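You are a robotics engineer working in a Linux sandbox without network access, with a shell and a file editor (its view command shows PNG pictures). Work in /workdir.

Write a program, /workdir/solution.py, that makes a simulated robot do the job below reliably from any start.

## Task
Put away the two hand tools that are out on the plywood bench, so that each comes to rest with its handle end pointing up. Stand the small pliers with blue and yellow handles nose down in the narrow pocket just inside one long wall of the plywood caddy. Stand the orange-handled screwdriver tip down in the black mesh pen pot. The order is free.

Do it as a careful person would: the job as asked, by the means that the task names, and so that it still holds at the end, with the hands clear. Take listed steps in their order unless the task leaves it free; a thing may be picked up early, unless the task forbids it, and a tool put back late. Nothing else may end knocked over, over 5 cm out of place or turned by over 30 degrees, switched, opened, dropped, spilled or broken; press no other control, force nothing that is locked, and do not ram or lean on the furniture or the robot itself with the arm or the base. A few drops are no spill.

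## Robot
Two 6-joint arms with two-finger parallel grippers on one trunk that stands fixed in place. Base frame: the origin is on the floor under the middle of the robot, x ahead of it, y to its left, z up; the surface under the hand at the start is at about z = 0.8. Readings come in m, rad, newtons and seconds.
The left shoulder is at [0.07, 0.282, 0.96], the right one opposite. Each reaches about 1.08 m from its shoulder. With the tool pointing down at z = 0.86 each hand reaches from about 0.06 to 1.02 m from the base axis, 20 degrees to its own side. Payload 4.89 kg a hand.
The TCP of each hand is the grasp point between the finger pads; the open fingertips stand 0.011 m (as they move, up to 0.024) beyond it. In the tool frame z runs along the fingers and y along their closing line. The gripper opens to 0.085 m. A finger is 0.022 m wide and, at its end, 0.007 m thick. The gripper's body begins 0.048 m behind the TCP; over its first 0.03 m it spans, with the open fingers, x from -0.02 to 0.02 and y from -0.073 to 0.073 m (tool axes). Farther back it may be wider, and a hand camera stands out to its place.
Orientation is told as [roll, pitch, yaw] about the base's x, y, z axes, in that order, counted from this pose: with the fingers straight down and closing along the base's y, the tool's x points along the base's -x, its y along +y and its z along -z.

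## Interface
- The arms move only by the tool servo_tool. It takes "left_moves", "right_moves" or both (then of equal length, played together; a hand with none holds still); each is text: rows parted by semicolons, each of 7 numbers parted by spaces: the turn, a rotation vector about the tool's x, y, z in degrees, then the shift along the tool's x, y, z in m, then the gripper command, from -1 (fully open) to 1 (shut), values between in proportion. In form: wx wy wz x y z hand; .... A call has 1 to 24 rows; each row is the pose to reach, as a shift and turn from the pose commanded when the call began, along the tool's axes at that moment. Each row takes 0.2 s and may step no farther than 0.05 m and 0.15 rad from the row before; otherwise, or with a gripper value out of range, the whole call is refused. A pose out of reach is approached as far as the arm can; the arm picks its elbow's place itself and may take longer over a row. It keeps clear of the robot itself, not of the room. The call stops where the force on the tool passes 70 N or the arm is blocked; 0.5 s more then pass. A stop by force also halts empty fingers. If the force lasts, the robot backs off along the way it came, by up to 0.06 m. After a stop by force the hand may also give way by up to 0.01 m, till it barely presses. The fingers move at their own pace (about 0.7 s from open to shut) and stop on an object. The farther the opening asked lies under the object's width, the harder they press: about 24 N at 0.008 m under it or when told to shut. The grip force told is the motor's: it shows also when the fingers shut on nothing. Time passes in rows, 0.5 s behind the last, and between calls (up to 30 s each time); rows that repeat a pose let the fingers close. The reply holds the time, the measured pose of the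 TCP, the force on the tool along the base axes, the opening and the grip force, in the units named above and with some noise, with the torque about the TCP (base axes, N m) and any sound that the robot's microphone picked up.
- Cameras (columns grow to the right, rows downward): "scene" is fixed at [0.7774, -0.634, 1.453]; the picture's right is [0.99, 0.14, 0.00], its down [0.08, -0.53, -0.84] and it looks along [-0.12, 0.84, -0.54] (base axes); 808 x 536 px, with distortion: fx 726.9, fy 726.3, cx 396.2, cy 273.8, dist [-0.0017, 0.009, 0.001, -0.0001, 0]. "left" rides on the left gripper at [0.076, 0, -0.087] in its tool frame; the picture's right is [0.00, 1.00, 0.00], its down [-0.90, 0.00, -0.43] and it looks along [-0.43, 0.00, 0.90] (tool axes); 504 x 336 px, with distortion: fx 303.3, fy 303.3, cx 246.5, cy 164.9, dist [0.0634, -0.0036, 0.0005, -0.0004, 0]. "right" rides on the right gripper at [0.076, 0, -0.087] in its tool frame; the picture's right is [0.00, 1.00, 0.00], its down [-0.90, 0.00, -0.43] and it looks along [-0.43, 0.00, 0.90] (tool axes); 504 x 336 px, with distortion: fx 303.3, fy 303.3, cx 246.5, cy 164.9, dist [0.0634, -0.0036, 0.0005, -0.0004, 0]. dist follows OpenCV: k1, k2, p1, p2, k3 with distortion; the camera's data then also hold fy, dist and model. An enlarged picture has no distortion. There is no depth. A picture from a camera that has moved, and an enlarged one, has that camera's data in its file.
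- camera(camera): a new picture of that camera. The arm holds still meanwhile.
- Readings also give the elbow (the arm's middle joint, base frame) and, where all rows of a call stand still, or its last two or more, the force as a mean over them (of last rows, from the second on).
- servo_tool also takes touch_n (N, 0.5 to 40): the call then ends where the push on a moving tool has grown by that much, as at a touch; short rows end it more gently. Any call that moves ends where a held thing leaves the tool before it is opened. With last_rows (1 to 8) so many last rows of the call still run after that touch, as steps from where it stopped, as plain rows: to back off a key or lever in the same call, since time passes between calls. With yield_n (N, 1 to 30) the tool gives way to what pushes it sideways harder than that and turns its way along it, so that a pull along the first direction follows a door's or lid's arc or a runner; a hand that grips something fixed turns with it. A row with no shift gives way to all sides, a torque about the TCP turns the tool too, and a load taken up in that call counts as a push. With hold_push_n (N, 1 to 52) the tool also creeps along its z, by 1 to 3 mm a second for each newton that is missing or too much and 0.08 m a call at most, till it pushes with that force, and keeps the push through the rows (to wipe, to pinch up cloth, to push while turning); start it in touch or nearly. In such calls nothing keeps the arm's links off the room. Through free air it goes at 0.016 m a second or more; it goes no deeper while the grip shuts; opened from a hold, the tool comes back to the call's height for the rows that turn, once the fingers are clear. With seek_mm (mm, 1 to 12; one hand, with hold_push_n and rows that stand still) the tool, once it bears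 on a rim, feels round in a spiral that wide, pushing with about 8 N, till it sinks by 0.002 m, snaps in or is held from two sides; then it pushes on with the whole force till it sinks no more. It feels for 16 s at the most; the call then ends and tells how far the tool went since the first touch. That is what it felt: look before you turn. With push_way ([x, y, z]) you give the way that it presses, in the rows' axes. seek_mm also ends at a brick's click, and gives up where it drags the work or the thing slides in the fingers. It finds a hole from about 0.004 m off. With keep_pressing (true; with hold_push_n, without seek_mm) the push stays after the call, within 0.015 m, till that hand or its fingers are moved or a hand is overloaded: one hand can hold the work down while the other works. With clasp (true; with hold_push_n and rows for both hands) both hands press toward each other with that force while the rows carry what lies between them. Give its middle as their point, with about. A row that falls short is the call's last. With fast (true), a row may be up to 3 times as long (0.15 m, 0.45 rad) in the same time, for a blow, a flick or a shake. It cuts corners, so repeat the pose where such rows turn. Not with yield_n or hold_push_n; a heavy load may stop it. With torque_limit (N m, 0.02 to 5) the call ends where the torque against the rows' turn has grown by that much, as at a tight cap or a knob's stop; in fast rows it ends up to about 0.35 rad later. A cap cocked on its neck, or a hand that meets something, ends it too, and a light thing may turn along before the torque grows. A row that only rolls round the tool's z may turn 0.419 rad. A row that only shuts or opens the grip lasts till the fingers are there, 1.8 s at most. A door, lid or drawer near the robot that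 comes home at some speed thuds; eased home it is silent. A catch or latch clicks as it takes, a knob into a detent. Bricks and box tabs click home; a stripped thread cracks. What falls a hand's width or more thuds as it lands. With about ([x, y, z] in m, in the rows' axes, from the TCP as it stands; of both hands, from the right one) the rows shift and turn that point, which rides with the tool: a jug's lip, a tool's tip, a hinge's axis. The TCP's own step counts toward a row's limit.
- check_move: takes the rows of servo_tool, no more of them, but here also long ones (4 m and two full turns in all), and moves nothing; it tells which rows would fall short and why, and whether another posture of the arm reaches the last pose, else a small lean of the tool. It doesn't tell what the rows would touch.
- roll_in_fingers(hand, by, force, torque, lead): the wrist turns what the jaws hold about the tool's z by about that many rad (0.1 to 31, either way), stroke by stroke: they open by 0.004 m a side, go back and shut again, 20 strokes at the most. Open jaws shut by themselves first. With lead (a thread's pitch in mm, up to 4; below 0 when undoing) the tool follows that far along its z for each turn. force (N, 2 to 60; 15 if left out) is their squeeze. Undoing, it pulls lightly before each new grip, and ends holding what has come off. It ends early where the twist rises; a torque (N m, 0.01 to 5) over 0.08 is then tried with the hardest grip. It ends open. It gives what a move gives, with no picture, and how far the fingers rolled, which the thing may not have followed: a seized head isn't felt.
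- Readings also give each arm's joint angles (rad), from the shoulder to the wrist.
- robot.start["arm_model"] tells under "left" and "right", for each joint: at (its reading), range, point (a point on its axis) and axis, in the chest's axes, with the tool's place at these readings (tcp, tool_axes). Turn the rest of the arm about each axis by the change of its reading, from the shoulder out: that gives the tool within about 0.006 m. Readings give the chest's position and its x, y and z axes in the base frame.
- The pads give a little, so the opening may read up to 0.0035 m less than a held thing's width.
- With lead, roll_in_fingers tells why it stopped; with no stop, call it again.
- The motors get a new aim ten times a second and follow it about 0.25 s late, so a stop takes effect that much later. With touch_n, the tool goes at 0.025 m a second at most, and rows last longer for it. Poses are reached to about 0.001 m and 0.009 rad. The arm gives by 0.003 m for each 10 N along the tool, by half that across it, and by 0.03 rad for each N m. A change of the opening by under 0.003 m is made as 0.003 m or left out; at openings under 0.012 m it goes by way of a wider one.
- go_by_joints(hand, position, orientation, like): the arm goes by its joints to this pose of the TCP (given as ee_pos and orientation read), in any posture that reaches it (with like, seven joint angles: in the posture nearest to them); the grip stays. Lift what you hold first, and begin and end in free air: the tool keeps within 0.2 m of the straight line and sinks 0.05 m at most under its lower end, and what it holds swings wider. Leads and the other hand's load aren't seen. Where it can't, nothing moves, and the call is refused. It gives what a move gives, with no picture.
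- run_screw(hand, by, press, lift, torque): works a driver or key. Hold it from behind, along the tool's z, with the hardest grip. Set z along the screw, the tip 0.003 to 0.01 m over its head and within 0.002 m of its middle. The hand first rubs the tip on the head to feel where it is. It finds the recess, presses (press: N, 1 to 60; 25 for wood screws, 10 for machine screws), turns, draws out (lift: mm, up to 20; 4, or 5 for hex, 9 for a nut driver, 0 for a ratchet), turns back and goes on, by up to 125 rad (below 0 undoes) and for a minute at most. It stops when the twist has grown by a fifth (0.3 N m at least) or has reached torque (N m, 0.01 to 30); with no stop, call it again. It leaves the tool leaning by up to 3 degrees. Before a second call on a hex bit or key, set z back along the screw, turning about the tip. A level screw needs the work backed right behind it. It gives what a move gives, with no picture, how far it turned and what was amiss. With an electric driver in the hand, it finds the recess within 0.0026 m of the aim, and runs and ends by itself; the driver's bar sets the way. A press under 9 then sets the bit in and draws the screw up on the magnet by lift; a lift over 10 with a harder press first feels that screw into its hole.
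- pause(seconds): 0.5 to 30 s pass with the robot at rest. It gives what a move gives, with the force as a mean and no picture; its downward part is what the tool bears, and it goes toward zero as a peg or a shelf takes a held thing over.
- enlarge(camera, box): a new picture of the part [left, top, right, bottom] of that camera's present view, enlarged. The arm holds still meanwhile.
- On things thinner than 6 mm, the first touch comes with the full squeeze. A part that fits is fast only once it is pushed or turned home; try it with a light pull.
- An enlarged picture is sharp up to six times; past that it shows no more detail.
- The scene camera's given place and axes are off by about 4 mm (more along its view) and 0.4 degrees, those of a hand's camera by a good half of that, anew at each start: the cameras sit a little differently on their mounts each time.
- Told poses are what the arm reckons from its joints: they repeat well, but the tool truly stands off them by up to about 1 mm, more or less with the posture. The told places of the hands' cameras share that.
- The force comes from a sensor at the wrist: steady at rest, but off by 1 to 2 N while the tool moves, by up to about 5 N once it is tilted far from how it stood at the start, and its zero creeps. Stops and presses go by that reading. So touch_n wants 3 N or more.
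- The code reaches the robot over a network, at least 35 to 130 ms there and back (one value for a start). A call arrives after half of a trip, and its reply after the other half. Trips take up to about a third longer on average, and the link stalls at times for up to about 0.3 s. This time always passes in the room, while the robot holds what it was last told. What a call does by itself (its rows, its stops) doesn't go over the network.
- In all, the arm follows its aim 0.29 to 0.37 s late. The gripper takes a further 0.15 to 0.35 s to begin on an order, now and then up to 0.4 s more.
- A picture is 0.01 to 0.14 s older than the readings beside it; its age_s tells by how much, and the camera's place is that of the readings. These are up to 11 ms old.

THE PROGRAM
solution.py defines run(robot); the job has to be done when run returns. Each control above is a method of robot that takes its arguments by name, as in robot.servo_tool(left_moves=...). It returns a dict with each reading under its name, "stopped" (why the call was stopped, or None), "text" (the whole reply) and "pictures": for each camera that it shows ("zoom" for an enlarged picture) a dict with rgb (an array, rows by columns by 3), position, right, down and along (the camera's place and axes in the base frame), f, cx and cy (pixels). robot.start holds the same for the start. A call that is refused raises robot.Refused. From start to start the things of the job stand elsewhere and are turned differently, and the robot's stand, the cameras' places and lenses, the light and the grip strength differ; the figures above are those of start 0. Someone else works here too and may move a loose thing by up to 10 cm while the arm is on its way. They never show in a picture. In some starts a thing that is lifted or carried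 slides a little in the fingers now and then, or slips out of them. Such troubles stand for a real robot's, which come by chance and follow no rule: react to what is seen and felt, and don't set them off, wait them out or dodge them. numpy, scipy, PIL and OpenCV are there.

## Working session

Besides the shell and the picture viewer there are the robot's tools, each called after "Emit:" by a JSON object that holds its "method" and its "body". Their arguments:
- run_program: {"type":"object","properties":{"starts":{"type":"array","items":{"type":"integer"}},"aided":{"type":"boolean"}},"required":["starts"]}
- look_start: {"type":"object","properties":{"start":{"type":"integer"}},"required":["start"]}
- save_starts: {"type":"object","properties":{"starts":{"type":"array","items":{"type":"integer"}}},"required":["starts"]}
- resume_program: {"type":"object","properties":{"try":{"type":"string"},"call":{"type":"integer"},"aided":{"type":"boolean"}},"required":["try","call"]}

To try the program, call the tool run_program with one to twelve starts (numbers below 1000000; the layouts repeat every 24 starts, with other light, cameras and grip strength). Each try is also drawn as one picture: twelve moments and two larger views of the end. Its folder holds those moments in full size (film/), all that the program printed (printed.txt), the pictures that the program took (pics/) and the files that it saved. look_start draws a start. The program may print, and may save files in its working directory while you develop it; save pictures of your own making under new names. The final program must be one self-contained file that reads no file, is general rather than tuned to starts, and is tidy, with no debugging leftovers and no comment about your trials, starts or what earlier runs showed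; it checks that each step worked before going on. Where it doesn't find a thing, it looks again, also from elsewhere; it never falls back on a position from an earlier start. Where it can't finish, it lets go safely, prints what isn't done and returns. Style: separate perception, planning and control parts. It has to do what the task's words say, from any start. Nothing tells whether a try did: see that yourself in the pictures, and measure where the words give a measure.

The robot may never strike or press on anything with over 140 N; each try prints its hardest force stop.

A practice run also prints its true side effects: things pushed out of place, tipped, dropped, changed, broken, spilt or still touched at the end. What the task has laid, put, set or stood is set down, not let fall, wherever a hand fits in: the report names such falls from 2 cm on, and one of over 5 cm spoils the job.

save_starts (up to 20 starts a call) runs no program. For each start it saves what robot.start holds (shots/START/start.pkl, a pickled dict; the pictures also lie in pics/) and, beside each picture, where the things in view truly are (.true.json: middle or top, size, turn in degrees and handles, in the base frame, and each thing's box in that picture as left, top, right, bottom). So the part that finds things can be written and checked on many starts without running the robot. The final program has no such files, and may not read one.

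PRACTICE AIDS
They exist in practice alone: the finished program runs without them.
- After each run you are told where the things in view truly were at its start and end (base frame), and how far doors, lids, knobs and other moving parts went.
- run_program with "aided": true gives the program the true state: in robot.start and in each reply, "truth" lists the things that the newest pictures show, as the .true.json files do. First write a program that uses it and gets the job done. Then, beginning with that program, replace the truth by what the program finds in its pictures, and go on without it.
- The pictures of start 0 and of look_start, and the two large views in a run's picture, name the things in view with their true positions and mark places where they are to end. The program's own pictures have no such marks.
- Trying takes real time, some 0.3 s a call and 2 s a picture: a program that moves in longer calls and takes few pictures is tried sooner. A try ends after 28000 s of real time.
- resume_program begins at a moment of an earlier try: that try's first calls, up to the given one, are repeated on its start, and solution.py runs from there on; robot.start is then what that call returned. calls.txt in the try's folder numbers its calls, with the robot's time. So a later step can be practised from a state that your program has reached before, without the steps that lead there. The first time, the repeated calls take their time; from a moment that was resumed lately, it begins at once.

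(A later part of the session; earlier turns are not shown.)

```bash
cd /workdir && cat src/c_planning.py
```

```text
# ======================================================================================
# Planning
# ======================================================================================

FULL_OPENING, FINGER_WIDTH = 0.085, 0.022


def fingertip_reach(opening):
    """How far the fingertips stand beyond the TCP."""
    return float(np.interp(opening, [0, 0.03, 0.05, 0.07, 0.085], [0.024, 0.0235, 0.0213, 0.0168, 0.011]))


def hand_spheres(opening):
    """Spheres in the tool frame that cover the fingers, the gripper's body and the camera."""
    half, tip = opening / 2, fingertip_reach(opening)
    rows = [along([(0, 0, -0.092, 0.041), (0, 0, -0.15, 0.041)], 0.02),
            along([(0.035, 0, -0.125, 0.012), (0.075, 0, -0.107, 0.012)], 0.02),
            [(0.083, 0, -0.102, 0.026), (-0.038, 0, -0.095, 0.022), (-0.038, 0, -0.118, 0.022)]]
    for s in (-1, 1):
        pad = lattice([-0.007, 0, 0.007], [s * (half + 0.0035)], [tip - 0.004])
        back = lattice([-0.005, 0.005], [s * (half + 0.0065)], tip - np.array([0.013, 0.022, 0.031]))
        rows += [with_radius(pad, 0.0042), with_radius(back, 0.007)]
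        for x in (-0.007, 0.007):
            rows += [along([(x, s * (half + 0.018), tip - 0.047, 0.014), (x, s * 0.056, tip - 0.1, 0.014)], 0.018),
                     along([(x, s * (half + 0.012), tip - 0.05, 0.013), (x, s * 0.015, -0.066, 0.014)], 0.02)[1:]]
    return np.vstack(rows)


class Arm:
    """Kinematics of one arm, in the posture family that it starts in."""

    def __init__(self, start, hand):
        model = start["arm_model"][hand]
        self.joints = [i for i, (low, high) in enumerate(model["range"]) if low < high]
        chest = make_pose(np.transpose(start["chest axes"]), start["chest position"])
        self.at = np.array(model["at"])[self.joints]
        self.limits = np.array(model["range"])[self.joints] + [0.015, -0.015]
        self.limits[2, 0], self.limits[4] = 0.1, (0.5, 2.64)    # neither a stretched elbow nor a folded wrist
        self.points = transform(chest, np.array(model["point"])[self.joints])
        self.axes = unit(np.array(model["axis"])[self.joints] @ chest[:3, :3].T)
        self.home = read_pose(start, hand)
        _, shoulder, elbow, wrist1, wrist2, flange = self.points
        self.wrist = wrist2 + self.axes[4] * dot(flange - wrist2, self.axes[4])
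        inward = self.axes[1] * dot(shoulder - elbow, self.axes[1])
        links = [(1, shoulder, elbow + inward, 0.062), (2, elbow, wrist1, 0.05),
                 (3, wrist1 - 0.015 * unit(wrist2 - wrist1), wrist2, 0.046),
                 (4, wrist2 - 0.015 * unit(self.wrist - wrist2), self.wrist, 0.046),
                 (4, self.wrist + 0.015 * unit(self.wrist - flange), flange, 0.044)]
        self.links = [(joint, with_radius(along([a, b], 0.04), radius)) for joint, a, b, radius in links]

    def link_poses(self, q):
        """For postures (N, 6), each link's displacement from the start posture."""
        poses, total = [], np.eye(4)
        for axis, point, angle in zip(self.axes, self.points, (q - self.at).T):
            total = total @ shift(point) @ turn(axis, angle) @ shift(-point)
            poses.append(total)
        return poses

    def tool_poses(self, q):
        return self.link_poses(q)[-1] @ self.home

    def spheres(self, q, carried):
        """Centres (N, M, 3) and radii of the spheres that cover the arm and of those that its tool frame
        carries, and the joint that moves each."""
        poses, links = self.link_poses(q), self.links + [(5, moved_spheres(self.home, carried))]
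        centres = np.concatenate([transform(poses[joint], rows[:, :3]) for joint, rows in links], axis=1)
        radii = np.concatenate([rows[:, 3] for _, rows in links])
        return centres, radii, np.concatenate([np.full(len(rows), joint) for joint, rows in links])

    def slack(self, q):
        """How far each joint is from the ends of its range; below 0 for a pose out of reach."""
        return np.minimum(q - self.limits[:, 0], self.limits[:, 1] - q)

    def postures(self, poses):
        """Joint angles (N, 6) for tool poses (N, 4, 4)."""
        base, shoulder, elbow, wrist1 = self.points[:4]
        lift, bend, roll = self.axes[1], self.axes[4], self.axes[5]
        moved = poses @ inverse(self.home)
        wrist = transform(moved, self.wrist[None])[:, 0]

        def plane_angle(point):
            reach = point - base
            offset = dot(self.wrist - base, lift) / np.hypot(reach[..., 0], reach[..., 1])
            return np.arctan2(reach[..., 1], reach[..., 0]) + np.arccos(np.clip(offset, -1, 1))

        def in_plane(v):
            return v - lift * dot(v, lift)[..., None]

        pan = plane_angle(wrist) - plane_angle(self.wrist)
        unpanned = shift(base) @ turn(Z, -pan) @ shift(-base) @ moved
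        wrist, new_roll = transform(unpanned, self.wrist[None])[:, 0], unpanned[:, :3, :3] @ roll
        new_bend = unit(np.cross(lift, new_roll)) * np.sign(dot(bend, np.cross(lift, roll)))
        pitch = signed_angle(bend, new_bend, lift)
        pitched = rotation_of(pitch[:, None] * lift)
        upper, fore = in_plane(elbow - shoulder), in_plane(wrist1 - elbow)
        goal = in_plane(wrist - pitched @ (self.wrist - wrist1) - shoulder)
        cosine = (dot(goal, goal) - upper @ upper - fore @ fore) / (2 * np.linalg.norm(upper) * np.linalg.norm(fore))
        start_fold = signed_angle(upper, fore, lift)
        fold = np.sign(start_fold) * np.arccos(np.clip(cosine, -1, 1)) - start_fold
        rise = signed_angle(upper + rotation_of(fold[:, None] * lift) @ fore, goal, lift)
        q = self.at + np.c_[pan * self.axes[0, 2], rise, fold, (pitch - rise - fold) * dot(self.axes[3], lift),
                            signed_angle(pitched @ roll, new_roll, new_bend),
                            -signed_angle(bend, np.einsum("nij,ni->nj", unpanned[:, :3, :3], new_bend), roll)]
        middle = self.limits.mean(axis=1)
        return (q - middle + np.pi) % (2 * np.pi) - np.pi + middle


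class Space:
    """What one arm has to keep clear of: the bench, the wall with its shelf, things, and the rest of the robot."""

    FAR = 0.03
    FLAT_THINGS, WALL_FITTINGS, STAND_FRONT = 0.015, 0.03, 0.2
    SHELF_DEPTH, SHELF_END, SHELF_Z = 0.25, 0.2, 1.22

    def __init__(self, arm, obstacles, wall):
        """obstacles: arrays of spheres. wall: a pose on the wall's face behind the pocket, with x into the wall."""
        self.arm, self.wall = arm, wall
        self.obstacles = [(cKDTree(s[:, :3]), s[:, 3]) for s in obstacles if len(s)]

    def beside(self, spheres):
        """The same space with one more obstacle."""
        space = Space(self.arm, [spheres], self.wall)
        space.obstacles += self.obstacles
        return space

    def distance(self, centres, radii):
        """Free distance, FAR at the most, round each of the spheres (N, M, 3), apart from the bench."""
        radii = np.broadcast_to(radii, centres.shape[:2])
        into_wall, along_wall, _ = np.moveaxis(transform(inverse(self.wall), centres), -1, 0)
        shelf = np.maximum.reduce([-into_wall - self.SHELF_DEPTH, self.SHELF_END - along_wall, self.SHELF_Z - centres[..., 2]])
        stand = np.maximum(centres[..., 0] - self.STAND_FRONT, centres[..., 2] - BENCH_Z)
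        free = np.minimum(np.minimum.reduce([-into_wall - self.WALL_FITTINGS, shelf, stand]) - radii, self.FAR)
        for tree, sizes in self.obstacles:
            reach = radii + sizes.max() + self.FAR
            near = np.all((centres > tree.mins - reach[..., None]) & (centres < tree.maxes + reach[..., None]), axis=-1)
            if near.any():
                apart, nearest = tree.query(centres[near], distance_upper_bound=reach[near].max())
                free[near] = np.minimum(free[near], apart - radii[near] - np.r_[sizes, 0][nearest])
        return free

    def gaps(self, q, carried, landing=False):
        """Free distance round each sphere of the arm and of what it carries, for postures (N, 6).
        When landing, the fingers and their load are meant to come down to the bench."""
        centres, radii, joint = self.arm.spheres(q, carried)
        bulky, inner = radii > 0.02, joint <= 2
        above = centres[..., 2] - radii - BENCH_Z
        above = np.where(bulky, above - self.FLAT_THINGS, 3 * above + 0.015 if landing else above)
        outer = bulky & (joint == 5)
        own = np.linalg.norm(centres[:, outer, None] - centres[:, None, inner], axis=-1) - radii[outer, None] - radii[inner]
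        return np.hstack([np.minimum(self.distance(centres, radii), above), own.min(axis=2) - 0.015])

    def clearance(self, poses, carried):
        """Least free distance at each of the tool poses (..., 4, 4) of a landing; -inf where out of reach."""
        q = self.arm.postures(poses.reshape(-1, 4, 4))
        usable = self.arm.slack(q).min(axis=1) > 0
        free = np.full(len(q), -np.inf)
        if usable.any():
            free[usable] = self.gaps(q[usable], carried, landing=True).min(axis=1)
        return free.reshape(poses.shape[:-2])

    def path_clearance(self, paths, carried):
        """Least free distance along short paths (..., N, 4, 4); -inf where the joints would have to jump."""
        q = self.arm.postures(paths.reshape(-1, 4, 4)).reshape(paths.shape[:-2] + (6,))
        return np.where(np.ptp(q, axis=-2).max(axis=-1) < 1.5, self.clearance(paths, carried).min(axis=-1), -np.inf)


def loaded_hand(tool, held):
    return np.vstack([hand_spheres(tool.width), moved_spheres(held, tool.spheres[::3])])


def plan_route(space, a, b, carried):
    """A path of tool poses from a to b, and whether it is clear: a line of postures, bent away from the obstacles."""
    arm, knots, levers = space.arm, 8, [0.7, 0.7, 0.5, 0.3, 0.3, 0.15]
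    ends = arm.postures(np.array([a, b]))
    first_gaps, last_gaps = space.gaps(ends, carried)
    low, high = np.tile(arm.limits.T + [[0.02], [-0.02]], knots - 2)
    coarse, fine = (np.maximum(1 - np.abs(np.linspace(0, knots - 1, count)[:, None] - np.arange(knots)), 0) for count in (43, 127))
    strides = np.kron(np.diff(np.eye(knots), axis=0), np.diag(levers))

    def corners(inner):
        return np.vstack([ends[0], inner.reshape(-1, 6), ends[1]])

    def shortfall(q, wanted, growth):
        """What the gaps along paths (..., N, 6) lack. Near the ends they need only grow from what they are there."""
        t = np.linspace(0, 1, q.shape[-2])[:, None]
        wanted = np.minimum(np.minimum(first_gaps + growth * t, last_gaps + growth * (1 - t)), wanted)
        return np.maximum(wanted - space.gaps(q.reshape(-1, 6), carried).reshape(q.shape[:-1] + (-1,)), 0)

    def closeness(q):
        return 8 * np.linalg.norm(shortfall(q, space.FAR, 0.1), axis=-1)

    def residuals(inner):
        return np.r_[closeness(coarse @ corners(inner)), strides @ corners(inner).ravel()]

    def slopes(inner):
        nudged = closeness(coarse @ corners(inner) + 1e-3 * np.eye(7, 6)[:, None])
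        rates = np.einsum("jn,nk->nkj", (nudged[:6] - nudged[6]) / 1e-3, coarse[:, 1:-1])
        return np.vstack([rates.reshape(len(coarse), -1), strides[:, 6:-6]])

    best, least, share = None, np.inf, np.linspace(0, 1, knots)[1:-1, None]
    line = arm.tool_poses((1 - share) * ends[0] + share * ends[1])
    for rise in (0.06, 0.14, 0.22):
        guess = np.clip(arm.postures(shift(rise * np.sqrt(np.sin(np.pi * share)) * Z) @ line).ravel(), low + 1e-3, high - 1e-3)
        q = fine @ corners(least_squares(residuals, guess, slopes, (low, high), ftol=0.002, max_nfev=30).x)
        lack = shortfall(q, 0.017, 0.05).max()
        if lack < least:
            best, least = arm.tool_poses(q), lack
        if least < 0.003:
            break
    return best, least < 0.003


def is_upright(pose):
    return pose[2, 2] > 0.5


@dataclass
class Grip:
    """A way to hold a tool: the fingers close across it, at a slant to its length."""
    in_tool: np.ndarray     # the hand's pose in the tool's frame
    opening: float          # on the way in
    penalty: float


def make_grip(tool, pose, slant, height, camera_on_top, play, penalty):
    """slant is the angle between the fingers and the tool's length, height the grip's distance from its working end."""
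    finger = np.array([np.sin(slant), 0, -np.cos(slant)])
    side = np.array([np.cos(slant), 0, np.sin(slant)]) * (1 if camera_on_top else -1)
    bite = 0.009 if tool is PLIERS else 0.012
    if not is_upright(pose):
        # Above the bench only the pads' lower corners meet the tool, so these are put at the wanted height.
        half, sine, cosine = FINGER_WIDTH / 2, np.sin(slant), np.cos(slant)
        bite = min(bite, (tool.depth - half * abs(cosine)) / sine)
        height -= np.sign(cosine) * max(half / sine - bite / abs(cosine), 0) / 2
    place = height * Z + (bite - fingertip_reach(tool.width)) * finger
    return Grip(make_pose(np.c_[side, np.cross(finger, side), finger], place), tool.width + play, penalty)


def grips(tool, pose):
    if tool is SCREWDRIVER:
        options = [(slant, height, on_top, abs(slant - 65) / 30 + abs(height - 0.15) * 60 + (0 if on_top else 1.5))
                   for slant in range(45, 110, 10) for height in (0.14, 0.155, 0.17) for on_top in (True, False)]
    elif is_upright(pose):
        options = [(slant, 0.094, True, abs(slant - 42) / 25) for slant in range(22, 75, 4)]
    else:
        options = [(slant, 0.086, True, abs(slant - 68) / 20) for slant in range(43, 125, 5)]
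    return [make_grip(tool, pose, slant * DEG, height, on_top, play, penalty + 60 * (0.025 - play))
            for slant, height, on_top, penalty in options for play in (0.025, 0.013)]


def like_poses(tool, pose):
    """The poses that look like this one, with x toward the sides that the fingers may point to."""
    downward = pose @ turn(Z, np.arctan2(-pose[2, 1], -pose[2, 0])) if tool is SCREWDRIVER else pose
    count = 2 if tool is PLIERS else 12
    poses = downward @ turn(Z, np.arange(count) * 2 * np.pi / count)
    return poses if is_upright(pose) else poses[[poses[:, 2, 0].argmin()]]


def pick_poses(pose, grip):
    """The hand before the tool, half way, on it, and having lifted it."""
    on = pose @ grip.in_tool
    away = unit(-on[:3, 2] + (0 if is_upright(pose) else 1) * Z)
    return shift([0.055 * away, 0.025 * away, 0 * away, 0.03 * Z]) @ on


def pick_clearance(space, tool, pose, grip):
    poses = pick_poses(pose, grip)
    return min(space.path_clearance(poses, hand_spheres(grip.opening)), space.clearance(poses[2], hand_spheres(tool.width)) + 0.002)


@dataclass
class Targets:
    """The poses at which a tool may be set down."""
    poses: np.ndarray
    penalties: np.ndarray
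    heights: tuple      # above them: where the tool hangs clear, where it is looked at last, and where the search for the floor ends


def seats(tool, home):
    """The tool as it stands in its home."""
    if tool is PLIERS:
        # They lean a little along the pocket, away from the coiled lead.
        yaws = np.array([0, -3, 3]) * DEG
        poses = home @ shift([0, -0.003, CADDY_FLOOR]) @ turn(Z, yaws) @ turn(X, -5 * DEG)
        return Targets(poses, 30 * np.abs(yaws), (CADDY_HEIGHT + 0.01, 0.018, -0.007))
    # The top-heavy screwdriver stays steep only if it already bears on the rim when it is let go.
    lean, overlap = 12 * DEG, 0.002
    foot = POT_INNER_RADIUS - 0.003 + overlap - (POT_HEIGHT - POT_FLOOR) * np.tan(lean)
    poses = shift(home[:3, 3]) @ turn(Z, np.arange(-180, 180, 12) * DEG) @ shift([foot, 0, POT_FLOOR]) @ turn(Y, lean)
    return Targets(poses, np.zeros(len(poses)), (POT_HEIGHT + 0.015, 0.04, -0.015))


def spare_places(tool, bench):
    """The tool lying just above a bare part of the bench and pointing away from the robot, as is best for taking it."""
    places = lattice(np.arange(0.5, 0.85, 0.07), np.arange(-0.21, 0.22, 0.07), [BENCH_Z + 0.012])
    lying = turn(Z, np.pi + np.array([-60, -30, 30, 60]) * DEG) @ tool.lying @ shift(-tool.length / 2 * Z)
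    poses = (shift(places)[:, None] @ lying).reshape(-1, 4, 4)
    room = bench.room(transform(poses, tool.spheres[::5, :3])).min(axis=1)
    roomiest = np.argsort(-room)[:30]
    return Targets(poses[roomiest], 30 * np.maximum(0.1 - room[roomiest], 0), (0.03, 0.03, -0.03))


def drawn_back(tool, on):
    """The hand when it has let go of the tool at the poses on."""
    return shift(0.05 * unit((0.3 if tool is PLIERS else 0) * Z - on[..., :3, 2])) @ on


def crowding(free):
    return np.where(free < 0, np.inf, 150 * np.maximum(0.015 - free, 0))


def strain(arm, poses):
    """A penalty for postures near the end of the arm's reach or of its joints' ranges."""
    slack = arm.slack(arm.postures(poses))
    return 3 * np.maximum(0.35 - slack[:, 2], 0) + 3 * np.maximum(0.25 - slack.min(axis=1), 0) + np.maximum(0.8 - slack[:, 4], 0)


def entries(held, targets):
    return shift(targets.heights[0] * Z) @ targets.poses @ inverse(held)


def place_costs(space, tool, held, targets):
    """For each target, the cost of lowering the tool to it and of letting go."""
    above, on = entries(held, targets), targets.poses @ inverse(held)
    paths = np.stack([above, (above + on) / 2, on, drawn_back(tool, on)], axis=1)
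    free = np.minimum(space.path_clearance(paths, hand_spheres(tool.width + tool.release)) + 0.002,
                      space.clearance(above, loaded_hand(tool, held)))
    return crowding(free) + strain(space.arm, above) + targets.penalties


def travel_costs(arm, start, goals):
    return 0.4 * np.abs(arm.postures(goals) - arm.postures(start[None])).max(axis=1)


def plan_carry(space, start, tool, held, targets):
    """The number of the best target for a held tool and the path to above it, or (None, None)."""
    above = entries(held, targets)
    costs = place_costs(space, tool, held, targets) + travel_costs(space.arm, start, above)
    for number in np.argsort(costs)[:min(4, np.isfinite(costs).sum())]:
        path, is_clear = plan_route(space, start, above[number], loaded_hand(tool, held))
        if is_clear:
            return number, path
    return None, None


@dataclass
class Pick:
    hand: str
    pose: np.ndarray    # of the tool, in the one of its like-looking poses that the grip refers to
    grip: Grip
    cost: float
    route: np.ndarray = None

    def is_like(self, other):
        distance, angle = gap_between(self.pose @ self.grip.in_tool, other.pose @ other.grip.in_tool)
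        return self.hand == other.hand and distance < 0.012 and angle < 8 * DEG


def plan_pick(spaces, starts, tool, pose, targets, tried):
    """The best hand and grip to take the tool with and bring it to one of the targets, or None.
    Picks like those already tried come last."""
    picks = []
    for (hand, space), grip in itertools.product(spaces.items(), grips(tool, pose)):
        held, onward = inverse(grip.in_tool), None
        for variant in like_poses(tool, pose):
            free, poses = pick_clearance(space, tool, variant, grip), pick_poses(variant, grip)
            if free > 0.001:
                onward = place_costs(space, tool, held, targets) if onward is None else onward
                going = np.min(onward + travel_costs(space.arm, poses[-1], entries(held, targets)))
                pick = Pick(hand, variant, grip, going + grip.penalty + crowding(free) + strain(space.arm, poses).max())
                pick.cost += 3 * sum(map(pick.is_like, tried))
                picks += [pick] if np.isfinite(pick.cost) else []
    for pick in sorted(picks, key=lambda pick: pick.cost)[:6]:
        space = spaces[pick.hand].beside(moved_spheres(pose, tool.spheres))
        pick.route, is_clear = plan_route(space, starts[pick.hand], pick_poses(pick.pose, pick.grip)[0], hand_spheres(pick.grip.opening))
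        if is_clear:
            return pick
    return None


# For the left hand: where its camera stands, what it looks at, and about which way its picture's rows grow.
# The right hand is its mirror image. The first is where the hands wait: high up at their own side.
VIEWPOINTS = [((0.36, 0.42, 1.25), (0.75, 0.0, 0.85), Z), ((0.58, 0.24, 1.22), (0.76, 0.06, 0.8), X + Z),
              ((0.45, 0.3, 1.25), (0.52, 0.14, 0.8), X + Z)]


def viewing_pose(arm, viewpoint):
    place, point, rows = np.array(viewpoint) * [1, np.sign(arm.points[0, 1]), 1]
    ahead = unit(point - place)
    right = unit(np.cross(rows, ahead))
    return make_pose(np.c_[right, np.cross(ahead, right), ahead], place) @ inverse(HAND_CAMERA)
```

```bash
cd /workdir && cat src/d_control.py; cat dev/wrap.py
```

```text
# ======================================================================================
# Control
# ======================================================================================

class Setback(Exception):
    """A step did not work out; the job goes on from a fresh look at the bench."""


class Body:
    """The robot's readings, moves and pictures."""

    ROWS, SETTLING_ROWS = 22, 2

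    def __init__(self, robot):
        self.robot, self.readings = robot, robot.start
        self.arms = {hand: Arm(robot.start, hand) for hand in HANDS}
        self.asked_opening = dict.fromkeys(HANDS, FULL_OPENING)
        self.bench_colours = {}

    def pose(self, hand):
        return read_pose(self.readings, hand)

    def opening(self, hand):
        return self.readings[hand + "_opening"]

    def is_holding(self, hand):
        return self.asked_opening[hand] == 0 and self.opening(hand) > 0.004

    def spheres(self, hand):
        arm = self.arms[hand]
        q = np.array(self.readings[hand + "_joint angles"])[None, arm.joints]
        centres, radii, _ = arm.spheres(q, hand_spheres(self.opening(hand)))
        return np.c_[centres[0], radii]

    def view(self, camera):
        view = View(self.robot.camera(camera=camera)["pictures"][camera], self.bench_colours.get(camera))
        self.bench_colours[camera] = view.bench_colour
        return view.behind(np.vstack([self.spheres(hand) for hand in HANDS]))

    def views(self):
        return {camera: self.view(camera) for camera in (*HANDS, "scene")}

    def send(self, hand, poses, **options):
        """One call that takes the hand through the poses. Returns why it was stopped, if it was."""
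        steps = inverse(self.pose(hand)) @ poses
        rows = np.c_[rotation_vector(steps) / DEG, steps[:, :3, 3],
                     np.full(len(steps), 1 - 2 * self.asked_opening[hand] / FULL_OPENING)]
        text = ";".join(" ".join(f"{value:.5f}" for value in row) for row in rows)
        try:
            self.readings = self.robot.servo_tool(**{hand + "_moves": text}, **options)
        except self.robot.Refused as refusal:
            raise Setback(f"the {hand} hand's move was refused: {refusal}") from refusal
        return self.readings["stopped"]

    def follow(self, hand, path, step=0.03, **options):
        """Take the hand along a path, by at most step a row. Returns why it was stopped, if it was."""
        path = np.concatenate([self.pose(hand)[None], path])
        distance, angle = gap_between(path[:-1], path[1:])
        progress = np.r_[0, np.cumsum(np.maximum(distance / step, angle / min(0.12, 12 * step)) + 1e-6)]
        poses = []
        for goal in np.linspace(0, progress[-1], int(np.ceil(progress[-1])) + 1)[1:]:
            i = min(np.searchsorted(progress, goal, "right"), len(path) - 1)
            poses.append(between(path[i - 1], path[i], (goal - progress[i - 1]) / (progress[i] - progress[i - 1])))
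        for first in range(0, len(poses), self.ROWS):
            rows = poses[first:first + self.ROWS]
            stopped = self.send(hand, np.array(rows + rows[-1:] * self.SETTLING_ROWS), **options)
            if stopped:
                return stopped
            distance, angle = gap_between(self.pose(hand), rows[-1])
            if distance > 0.008 or angle > 0.05:
                return "it fell short of its goal"
        return None

    def move(self, hand, path, step=0.03, **options):
        """Like follow, for a move that has to get through."""
        stopped = self.follow(hand, path, step, **options)
        if stopped:
            raise Setback(f"the {hand} hand's move ended early: {stopped}")

    def wait(self, seconds):
        self.readings = self.robot.pause(seconds=seconds)

    def set_opening(self, hand, opening):
        self.asked_opening[hand] = opening
        self.send(hand, self.pose(hand)[None])


class Job:
    """Puts the tools away, looking before and after each step."""

    ROUNDS, ATTEMPTS = 20, 8

    def __init__(self, robot):
        self.body = Body(robot)
        self.poses = {}
        self.bench, self.wall = None, shift(2 * X)
        self.carried = {}       # hand: (tool, its pose in the hand's frame)
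        self.tried = {tool: [] for tool in TOOLS}

    def space(self, hand, without=None):
        obstacles = [moved_spheres(pose, thing.spheres) for thing, pose in self.poses.items() if thing is not without]
        obstacles += [swollen(self.body.spheres(other), 0.02) for other in HANDS if other != hand]
        return Space(self.body.arms[hand], obstacles + ([self.bench.clutter] if self.bench else []), self.wall)

    def is_done(self, tool):
        return tool in self.poses and tool.home in self.poses and is_home(tool, self.poses[tool], self.poses[tool.home])

    # Looking round

    def take_up(self, hand, viewpoint):
        """Bring an empty hand to a viewpoint and open it; by feel, where the way is not known to be clear."""
        body = self.body
        start, goal = body.pose(hand), viewing_pose(body.arms[hand], viewpoint)
        if max(gap_between(start, goal)) > 0.02:
            path, is_clear = plan_route(self.space(hand), start, goal, hand_spheres(body.opening(hand)))
            body.move(hand, path, **({} if is_clear else {"touch_n": 6}))
        if body.asked_opening[hand] < FULL_OPENING:
            body.set_opening(hand, FULL_OPENING)

    def look_from(self, viewpoint):
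        for hand in HANDS:
            self.take_up(hand, viewpoint)
        return [self.body.view(hand) for hand in HANDS]

    def survey(self, thorough):
        """Find the tools, their homes and the clutter: from all viewpoints, or from as few as leave no doubt."""
        views = self.look_from(VIEWPOINTS[0])
        scene = self.body.view("scene")
        for viewpoint in VIEWPOINTS[1:]:
            views += self.look_from(viewpoint)
            fits = find_all(views + [scene])
            self.poses = {thing: fit.pose for thing, fit in fits.items()}
            if are_convincing(fits) and not thorough:
                break
        if CADDY in self.poses:
            self.wall = self.poses[CADDY] @ shift(CADDY_X[1] * X)
        self.bench = BenchMap(views, self.poses)
        for hand in HANDS:
            self.take_up(hand, VIEWPOINTS[0])

    # Taking a tool

    def choose_pick(self, tool, targets):
        spaces, starts = {hand: self.space(hand, tool) for hand in HANDS}, {hand: self.body.pose(hand) for hand in HANDS}
        return plan_pick(spaces, starts, tool, self.poses[tool], targets, self.tried[tool])

    def look_before_gripping(self, hand, tool, tolerance):
        """Update where the tool and the things round it are. Returns the tool's pose as this hand's camera sees it."""
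        views = self.body.views()
        for thing, pose in self.poses.items():
            if thing is not tool and (fit := find_moved(thing, pose, list(views.values()))):
                self.poses[thing] = fit.pose
        fit = find_again(tool, self.poses[tool], [views[hand]])
        if fit is None or displacement(tool.spheres, self.poses[tool], fit.pose) > tolerance:
            raise Setback(f"the {tool.name} is not where it was seen before")
        self.poses[tool] = fit.pose
        return fit.pose

    def take(self, tool, pick):
        """Go before the tool, put the fingers round it, grip it and lift it."""
        hand, grip, body = pick.hand, pick.grip, self.body
        self.poses[tool] = pick.pose
        self.tried[tool].append(pick)
        body.set_opening(hand, grip.opening)
        body.move(hand, pick.route)
        pose = self.look_before_gripping(hand, tool, 0.025)
        if pick_clearance(self.space(hand, tool), tool, pose, grip) < -0.004:
            raise Setback(f"too little room round the {tool.name}")
        before, _, on, _ = pick_poses(pose, grip)
        body.move(hand, [before], 0.01)
        stopped = body.follow(hand, [on], 0.004, touch_n=5)
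        if gap_between(body.pose(hand), on)[0] > (0.006 if is_upright(pose) else tool.depth):
            raise Setback(f"the hand did not get to the {tool.name}: {stopped}")
        self.carried[hand] = tool, inverse(body.pose(hand)) @ self.look_before_gripping(hand, tool, 0.015)
        body.set_opening(hand, 0)
        if abs(body.opening(hand) - tool.width) > 0.005:
            body.set_opening(hand, grip.opening)
            raise Setback(f"the fingers did not close on the handle of the {tool.name}")
        del self.poses[tool]
        self.lift(hand)
        self.look_at_load(hand, [body.view(hand)])

    def lift(self, hand):
        """Upward, and along the load if it stands, until it hangs free."""
        tool, held = self.carried[hand]
        pose = self.body.pose(hand) @ held
        poses = shift(np.arange(0.03, 0.16, 0.01)[:, None] * unit(Z + is_upright(pose) * pose[:3, 2])) @ self.body.pose(hand)
        free = self.space(hand).clearance(poses, loaded_hand(tool, held))
        in_pot = POT in self.poses and np.linalg.norm(pose[:2, 3] - self.poses[POT][:2, 3]) < POT_RADIUS
        is_out = (poses @ held)[:, 2, 3] > BENCH_Z + in_pot * (POT_HEIGHT + 0.01)
        self.body.move(hand, poses[[np.argmax((free > 0.001) & is_out)]], 0.01)

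    # Putting it in

    def look_at_load(self, hand, views):
        tool, held = self.carried[hand]
        fit = find_in_hand(tool, self.body.pose(hand), held, views) if self.body.is_holding(hand) else None
        if fit is None:
            raise Setback(f"the {tool.name} is no longer held as it was gripped")
        self.carried[hand] = tool, inverse(self.body.pose(hand)) @ fit.pose
        return fit.pose

    def look_before_lowering(self, hand):
        """Update where the load and its home are. Returns the load's pose.

        The pocket leaves the pliers only 2 mm a side, so one camera measures both and its own error cancels.
        """
        tool, _ = self.carried[hand]
        views = [self.body.view(hand)] if tool is PLIERS else list(self.body.views().values())
        pose = self.look_at_load(hand, views)
        views = [view.behind(moved_spheres(pose, tool.spheres)) for view in views]
        fit = find_pocket(self.poses[CADDY], views[0]) if tool is PLIERS else find_moved(POT, self.poses[POT], views)
        if fit is None:
            raise Setback(f"the {tool.home.name} is not in sight")
        self.poses[tool.home] = fit.pose
        return pose

    def carry(self, hand, targets):
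        """Bring the load above the best of the targets. Returns that one's number."""
        tool, held = self.carried[hand]
        number, path = plan_carry(self.space(hand), self.body.pose(hand), tool, held, targets)
        if path is None:
            raise Setback(f"no clear way to carry the {tool.name}")
        self.body.move(hand, path)
        return number

    def insert(self, hand):
        """Line the load up above its home and lower it in stages until it stands on the floor there."""
        body, (tool, _) = self.body, self.carried[hand]
        stage, number = 0, self.carry(hand, seats(tool, self.poses[tool.home]))
        for _ in range(14):
            pose = self.look_before_lowering(hand)
            targets = seats(tool, self.poses[tool.home])
            seat, heights = targets.poses[number], targets.heights
            goal, height = seat @ inverse(self.carried[hand][1]), pose[2, 3] - seat[2, 3]
            error = displacement(tool.spheres, pose, shift(height * Z) @ seat)
            if error > 0.03 or self.space(hand).path_clearance(np.array([body.pose(hand), goal]), hand_spheres(tool.width)) < -0.002:
                if stage:
                    self.lift(hand)
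                stage, number = 0, self.carry(hand, targets)
                continue
            stage += error < tool.play * (2 - stage)
            touched = body.follow(hand, shift(np.outer([height, heights[stage]], Z)) @ goal, 0.0015 if stage == 2 else 0.005, touch_n=3.5)
            if not body.is_holding(hand):
                raise Setback(f"the {tool.name} left the fingers")
            left_to_go = body.pose(hand)[2, 3] - goal[2, 3]
            if left_to_go < -heights[2]:
                return
            if touched:
                stage = int(left_to_go < heights[1])
                body.move(hand, [shift(0.008 * Z) @ body.pose(hand)], 0.005)
        raise Setback(f"the {tool.name} would not go into the {tool.home.name}")

    def release(self, hand):
        """Let the load settle, open a little and draw back."""
        self.body.wait(1.0)
        tool, held = self.carried.pop(hand)
        self.poses[tool] = self.body.pose(hand) @ held
        self.body.set_opening(hand, max(self.body.opening(hand), tool.width) + tool.release)
        self.body.move(hand, [drawn_back(tool, self.body.pose(hand))], 0.01)

    def lay_down(self, hand):
        """Lower the load onto a bare part of the bench, or else where it is, and let go."""
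        tool, _ = self.carried[hand]
        try:
            self.carry(hand, spare_places(tool, self.bench))
        except Setback as setback:
            print(setback)
        if self.body.is_holding(hand):
            pose = self.body.pose(hand)
            self.body.follow(hand, [shift((BENCH_Z - pose[2, 3]) * Z) @ pose], 0.003, touch_n=3.5)
            self.release(hand)

    # The whole job

    def advance(self, tools):
        """Put away the first tool that can be taken, or lay it down where it is easier to take if no grip
        serves for that. Returns whether one could be taken."""
        for tool in tools:
            if tool not in self.poses or tool.home not in self.poses:
                continue
            if pick := self.choose_pick(tool, seats(tool, self.poses[tool.home])):
                self.take(tool, pick)
                self.insert(pick.hand)
                self.release(pick.hand)
                return True
            if pick := self.choose_pick(tool, spare_places(tool, self.bench)):
                self.take(tool, pick)
                self.lay_down(pick.hand)
                return True
        return False

    def recover(self):
        """Leave both hands empty and out from among the things."""
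        self.body.wait(1.0)
        for hand in HANDS:
            if self.body.is_holding(hand):
                with contextlib.suppress(Setback):
                    self.lift(hand)
                self.lay_down(hand)
            self.carried.pop(hand, None)
            pose = self.body.pose(hand)
            if pose[2, 3] < BENCH_Z + 0.13:
                self.body.follow(hand, [shift(0.05 * unit(Z - pose[:3, 2])) @ pose], 0.01)

    def do(self):
        """Work until both tools are seen in their homes or nothing more can be done. Returns the tools seen there."""
        done, idle_rounds = [], 0
        for rounds_left in reversed(range(self.ROUNDS)):
            try:
                self.survey(thorough=idle_rounds > 0)
                done = [tool for tool in TOOLS if self.is_done(tool)]
                tools = [tool for tool in TOOLS if tool not in done and len(self.tried[tool]) < self.ATTEMPTS]
                if not tools or not rounds_left or idle_rounds == 2:
                    break
                idle_rounds += not self.advance(tools)
            except Setback as setback:
                print(setback)
                with contextlib.suppress(Setback):
                    self.recover()
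        return done


def run(robot):
    done = Job(robot).do()
    for tool in TOOLS:
        print(f"{'Done' if tool in done else 'NOT done'}: the {tool.name} in the {tool.home.name}.")


# ---- dev wrapper ----
import pickle as _pk, time as _tm, traceback as _tb
np.set_printoptions(precision=4, suppress=True, linewidth=160)
_LOG = []
_REC = []
def _log(*a):
    _LOG.append(" ".join(str(x) for x in a))
def _short(p):
    return f"{np.round(p[:3,3],4)} z{np.round(p[:3,2],3)} y{np.round(p[:3,1],3)}"
class _Spy:
    def __init__(self, robot):
        self._r = robot; self.start = robot.start; self.Refused = robot.Refused
        _REC.append(("start", {}, robot.start))
    def __getattr__(self, name):
        f = getattr(self._r, name)
        def call(**k):
            try:
                r = f(**k)
            except self.Refused as e:
                _log("   REFUSED", name, e); raise
            _REC.append((name, k, r))
            if name == "servo_tool":
                h = "left" if "left_moves" in k else "right"
                _log(f"   [{len(_REC)-1}] t={r['t']:.1f} {h} rows={k[h+'_moves'].count(';')+1} pos={np.round(r[h+'_ee_pos'],4)} open={r[h+'_opening']} F={r[h+'_contact_force']} stop={r['stopped']}", 'SOUND' if 'sound' in r['text'].lower() else '')
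            else:
                _log(f"   [{len(_REC)-1}] {name} {k}")
            return r
        return call
def _wrap_fit(name):
    f = globals()[name]
    def g(*a, **k):
        t = _tm.process_time(); r = f(*a, **k)
        what = getattr(a[0], "name", "")
        _log(f"  {name} {what}:", "None" if r is None else f"sup={r.support:.2f} ext={r.extent:.2f} {_short(r.pose)}", f"({_tm.process_time()-t:.1f}s)")
        return r
    globals()[name] = g
for _n in ("find_on_bench", "find_tool", "find_again", "find_in_hand", "find_pocket"):
    _wrap_fit(_n)
def _wrap_method(name):
    f = getattr(Job, name)
    def g(self, *a, **k):
        _log(f"{name}", [getattr(x, "name", x) for x in a if isinstance(x, (str, Thing))])
        t = _tm.process_time()
        try:
            r = f(self, *a, **k)
        except Setback as e:
            _log(f" SETBACK in {name}: {e}"); raise
        if name == "choose_pick" and r is None: _log(f"  no pick ({_tm.process_time()-t:.1f}s)")
        if name == "carry": _log(f"  carried to {r} ({_tm.process_time()-t:.1f}s)")
        if isinstance(r, Pick):
            _log(f"  pick {r.hand} cost={r.cost:.2f} pen={r.grip.penalty:.2f} open={r.grip.opening:.3f} grip={_short(r.grip.in_tool)} ({_tm.process_time()-t:.1f}s)")
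        return r
    setattr(Job, name, g)
for _n in ("survey", "choose_pick", "take", "carry", "insert", "release", "lay_down", "recover", "lift"):
    if hasattr(Job, _n): _wrap_method(_n)
_plan_route = plan_route
def plan_route(space, a, b, carried):
    t = _tm.process_time(); path, ok = _plan_route(space, a, b, carried)
    if not ok or len(carried) > 65:
        _log(f"  route clear={ok} gap={space.gaps(space.arm.postures(path), carried).min():.3f} q0={space.arm.postures(path[:1])[0].round(2)} q1={space.arm.postures(path[-1:])[0].round(2)} ({_tm.process_time()-t:.1f}s)")
    return path, ok
_run = run
def run(robot):
    try:
        _run(_Spy(robot))
    except Exception:
        _log(_tb.format_exc()); print(_tb.format_exc())
    finally:
        if not globals().get("_REPLAY"):
            open("log.txt", "w").write("\n".join(_LOG) + "\n")
            _pk.dump(_REC, open("rec.pkl", "wb"))
```

```bash
cd /workdir && cp -r src src_v3 && cat dev/sub.py dev/load.py dev/rec.py dev/t4.py dev/lg2.sh dev/truth.py dev/vis.py; ls; ls dev; nproc
```

```text
def sub(f,a,b,n=1):
    s=open(f).read(); assert s.count(a)>=1,(f,a); open(f,'w').write(s.replace(a,b) if n==0 else s.replace(a,b,n))
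A='/workdir/src/a_geometry.py';B='/workdir/src/b_perception.py';C='/workdir/src/c_planning.py';D='/workdir/src/d_control.py'
import pickle,json,time,sys,os
sys.path.insert(0,'/workdir/dev')
from mont import montage
for f in ['src/a_geometry.py','src/b_perception.py','src/c_planning.py','src/d_control.py','dev/truth.py']:
    if os.path.exists('/workdir/'+f): exec(compile(open('/workdir/'+f).read(),f,'exec'))
np.set_printoptions(precision=4,suppress=True,linewidth=160)
def shot(s):
    st=pickle.load(open(f'/workdir/shots/{s}/start.pkl','rb'));T={}
    for c in ['scene','left','right']: T.update(true_things(json.load(open(f'/workdir/shots/{s}/pics/000_{c}.true.json'))['things']))
    return st,T
exec(open('/workdir/dev/load.py').read())
exec(open('/workdir/dev/vis.py').read())
class Fake:
    Refused=ValueError
    def __init__(s,start): s.start=start
class Rec:
    def __init__(s,name):
        s.R=pickle.load(open(f'/workdir/runs/{name}/rec.pkl','rb'));s.start=s.R[0][2]
        s.arms={h:Arm(s.start,h) for h in HANDS};s.bench={}
        for i,(n,k,r) in enumerate(s.R):
            if n=='camera' and k['camera'] not in s.bench: s.bench[k['camera']]=View(r['pictures'][k['camera']]).bench_colour
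    def readings(s,i):
        while 'left_ee_pos' not in s.R[i][2]: i-=1
        return s.R[i][2]
    def view(s,i):
        n,k,r=s.R[i];c=k['camera'];v=mkview(r['pictures'][c],s.arms,s.readings(i),s.bench[c]);v.cam=c;v.i=i;return v
    def cams(s,a,b): return [i for i in range(a,min(b+1,len(s.R))) if s.R[i][0]=='camera']
    def truth(s,a,b=None):
        T={}
        for i in range(a,(b or a)+1):
            t=s.R[i][2].get('truth')
            if t: T.update(true_things(t['things'] if isinstance(t,dict) else t))
        return T
    def job(s,i):
        j=Job(Fake(s.start));j.body.readings=s.readings(i);return j
    def surveys(s):
        """lists of picture numbers of the surveys"""
        out=[];cam=lambda i:s.R[i][1].get('camera') if 0<=i<len(s.R) else None
        park=viewing_pose(s.arms['left'],VIEWPOINTS[0])
        for i in range(len(s.R)):
            if cam(i)=='scene' and all(abs(abs(s.readings(i)[h+'_ee_pos'][1])-park[1,3])<0.01 and s.readings(i)[h+'_ee_pos'][2]>1.19 for h in HANDS):
                L=[i,i-2,i-1] if cam(i-1)=='right' else [i]
                for j in range(i+1,len(s.R)):
                    if cam(j)=='scene' or (cam(j) and read_pose(s.readings(j),cam(j))[2,3]<1.1) or len(L)==7: break
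                    if cam(j) and len(L)>=5 and s.readings(j)[cam(j)+'_ee_pos'][2]>1.19: break
                    if cam(j): L.append(j)
                out.append(L)
        return out
def topview(job,extra=(),name='dev/m1.png',size=900):
    im=np.full((size,size,3),255,np.uint8);k=size/1.1
    def px(p): return int((0.55-p[1])*k),int((1.25-p[0])*k)
    for sp in job.bench.clutter[np.argsort(job.bench.clutter[:,2])]:
        c=int(np.clip((sp[2]-0.8)/0.1,0,1)*255);cv2.circle(im,px(sp),int(sp[3]*k),(255-c,100,c),-1)
    for t,p in job.poses.items():
        for sp in moved_spheres(p,t.spheres): cv2.circle(im,px(sp),max(1,int(sp[3]*k)),(0,120,0),-1)
    for S in extra:
        for sp in S: cv2.circle(im,px(sp),max(1,int(sp[3]*k)),(0,0,0),1)
    if name: cv2.imwrite('/workdir/'+name,im)
    return im
def ev(v,c=None):
    e=v.evidence
    if c: return np.uint8(255*np.dstack([e[c]]*3))
    return np.uint8(255*np.clip(np.dstack([e['blue']+0.4*e['dark'],e['yellow']+0.4*e['dark'],np.maximum(e['orange'],e['yellow'])+0.4*e['dark']]),0,1))
def crop(v,point,half,items=(),size=220,gain=1.2,evid=None,text=''):
    px,d=v.project(np.array([point]));k=v.f*half/max(d[0],0.05);s=size/(2*k)
    M=np.array([[s,0,size/2-s*px[0,0]],[0,s,size/2-s*px[0,1]]])
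    im=np.uint8(np.clip(v.rgb[...,::-1]*gain,0,255)) if evid is None else ev(v,evid or None)
    im=cv2.warpAffine(im,M,(size,size),flags=cv2.INTER_CUBIC)
    for thing,pose in items:
        for colour,p,n,dd in outline(thing,pose,v,np.zeros(2)):
            for q in (p+0.5*n)*s+M[:,2]: cv2.circle(im,(int(q[0]),int(q[1])),0,(0,255,0) if colour in('dark','caddy') else (0,0,255) if colour in ('blue','lit') else (255,0,255),-1)
    cv2.putText(im,text,(3,12),0,0.4,(0,0,255),1)
    return im
exec(open('/workdir/dev/rec.py').read())
import glob
def true_any(thing,T):
    """(a point on the tool, axis)"""
    if thing is PLIERS:
        c=np.array(T['small pliers']['centre']);return c,None
    t=T['cross screwdriver'];c=np.array(t['centre']);return c,unit(np.array(t['handles'][0])-c)
_simpler=simpler
def simpler(tool,resting,loose):
    r=_simpler(tool,resting,loose)
    def d(f):
        if f is None: return 'None'
        c,ax=true_any(tool,T);m=transform(f.pose,np.array([[0,0,tool.length/2]]))[0]
        return f"{f.support:.2f} e={np.round((m-c)*1000).astype(int)} lean={np.degrees(np.arccos(f.pose[2,2])):.0f}"+('' if ax is None else f" a={np.degrees(np.arccos(np.clip(ax@f.pose[:3,2],-1,1))):.0f}")
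    print(f"   {tool.name[:6]} {'R' if r is resting else 'L'} rest: {d(resting)} | loose: {d(loose)}")
    return r
_fob=find_on_bench
def find_on_bench(thing,views,near=None):
    f=_fob(thing,views)
    if thing not in TOOLS: print('  ',thing.name,f and (round(f.support,2),err(thing,f.pose,true_pose(thing,T))[[0,1,5]]),end='\n' if thing is POT else '')
    return f
for d in sys.argv[1:]:
    name,*ks=d.split(':');r=Rec(name);S=r.surveys()
    for k in map(int,ks):
        L=S[k][:5];V=[r.view(i) for i in L];T=r.truth(0,L[-1]);t=time.time();print(name,k,L[0]);find_all(V)
#!/bin/bash
# still shorter: also without the looks at the other things
/workdir/dev/lg.sh $1 ${2:-170} | grep -v -E 'find_again (caddy|pen pot)|find_on_bench caddy|pause|rows=1 pos=\[ ?0\.43'
def true_things(things):
    return {t['name']:t for t in things}
def true_pose(thing,T):
    if thing is PLIERS:
        t=T['small pliers'];h=T['pliers handle'];yaw=np.radians(t['yaw'])
        if abs(t['tilt'])<20:
            p=np.array(h['pivot']);return shift([p[0],p[1],p[2]-0.036])@turn(Z,yaw-np.pi/2)
        return None
    if thing is SCREWDRIVER:
        t=T['cross screwdriver'];c=np.array(t['centre']);yaw=np.radians(t['yaw']);a=np.array([np.cos(yaw),np.sin(yaw),0])
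        p=c+0.102*a
        return shift([p[0],p[1],BENCH_Z])@turn(Z,yaw+np.pi)@SCREWDRIVER.lying
    if thing is POT:
        c=T['pen pot']['centre'];return shift([c[0],c[1],BENCH_Z])
    if thing is CADDY:
        if 'front pocket of the caddy' in T:
            c=T['front pocket of the caddy']['top'];return shift([c[0],c[1],BENCH_Z])
        c=T['laptop']['centre'];return shift([c[0]+0.363,c[1]+0.3545,BENCH_Z])
def box_pts(c,h,top):
    g=lattice(np.arange(c[0]-h[0],c[0]+h[0]+1e-4,0.005),np.arange(c[1]-h[1],c[1]+h[1]+1e-4,0.005),np.arange(top,0.8,-0.01))
    return g
def true_clutter(caddy):
    o=caddy[:3,3]-[0.917,0.018,0]
    P=np.vstack([box_pts(o+[0.66,0.28,0],[0.045,0.03],0.832),box_pts(o+[0.86,0.3,0],[0.0125,0.0125],0.897),box_pts(o+[0.9,0.385,0],[0.035,0.035],0.895),box_pts(o+[0.99,0.38,0],[0.035,0.035],0.895),box_pts(o+[0.554,-0.337,0],[0.109,0.155],0.817)])
    return with_radius(P,0.003)
def robot_spheres(arms,readings,own=None):
    out=[]
    for h in HANDS:
        q=np.array(readings[h+'_joint angles'])[arms[h].joints]
        c,r,_=arms[h].spheres(q[None],hand_spheres(readings[h+'_opening']));out.append(np.c_[c[0],r])
    return np.vstack(out)
def mkview(pic,arms,readings,bench=None):
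    v=View(pic,bench).behind(robot_spheres(arms,readings));v.rgb=pic['rgb']
    if 'dist' in pic:
        K=lambda fy:np.array([[v.f,0,v.centre[0]],[0,fy,v.centre[1]],[0,0,1]])
        v.rgb=cv2.undistort(np.ascontiguousarray(pic['rgb']),K(pic['fy']),np.array(pic['dist']),None,K(v.f))
    return v
def draw(v,items,gain=1.3,crop=None,size=(378,252),text=''):
    im=np.uint8(np.clip(v.rgb[...,::-1]*gain,0,255)).copy()
    im[(v.blocked<9)]=im[(v.blocked<9)]*0.7+np.array([40,0,40])
    for thing,pose in items:
        for colour,px,n,d in outline(thing,pose,v,np.zeros(2)):
            im[px[:,1].astype(int),px[:,0].astype(int)]=(0,255,0) if colour in('dark','caddy') else (0,0,255) if colour in ('blue','lit') else (255,0,255)
    if crop is not None:
        b=v.box_round(crop)
        if b: im=im[b[1]:b[3],b[0]:b[2]]
    im=cv2.resize(im,size,interpolation=cv2.INTER_AREA if im.shape[1]>size[0] else cv2.INTER_NEAREST);cv2.putText(im,text,(4,14),0,0.45,(0,0,255),1)
    return im
def err(thing,a,b):
    if thing is PLIERS:
        b=min([b,b@turn(Z,np.pi)],key=lambda x:gap_between(a,x)[1])
    m=thing.spheres[:,:3].mean(0)[None] if thing is not CADDY else np.array([[0,0,0.066]])
    d=(transform(a,m)-transform(b,m))[0]*1000
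    rv=rotation_vector(a@inverse(b))/DEG
    if thing is POT: rv*=0
    if thing is SCREWDRIVER: rv=np.cross(b[:3,2],a[:3,2])/DEG
    return np.r_[d,rv].round(1)
__pycache__
build.sh
dev
pics
runs
shots
solution.py
src
src_v1
src_v2
src_v3
start0
aided1.py
base.py
ex1.py
ex2.py
ex3.py
ex4.py
lg.sh
lg2.sh
load.py
m1.png
m2.png
mont.py
moves.py
rec.py
rect.py
snaps.py
states
sub.py
t1.py
t2.py
t3.py
t4.py
t5.py
t6.py
t7.py
t8.py
t9.py
t9b.py
t_caddy.py
t_close.py
t_clutter.py
t_col.py
t_dbg.py
t_ev.py
t_find.py
t_fitmodel.py
t_kin.py
t_plan.py
t_view.py
truth.py
vis.py
wrap.py
2
```

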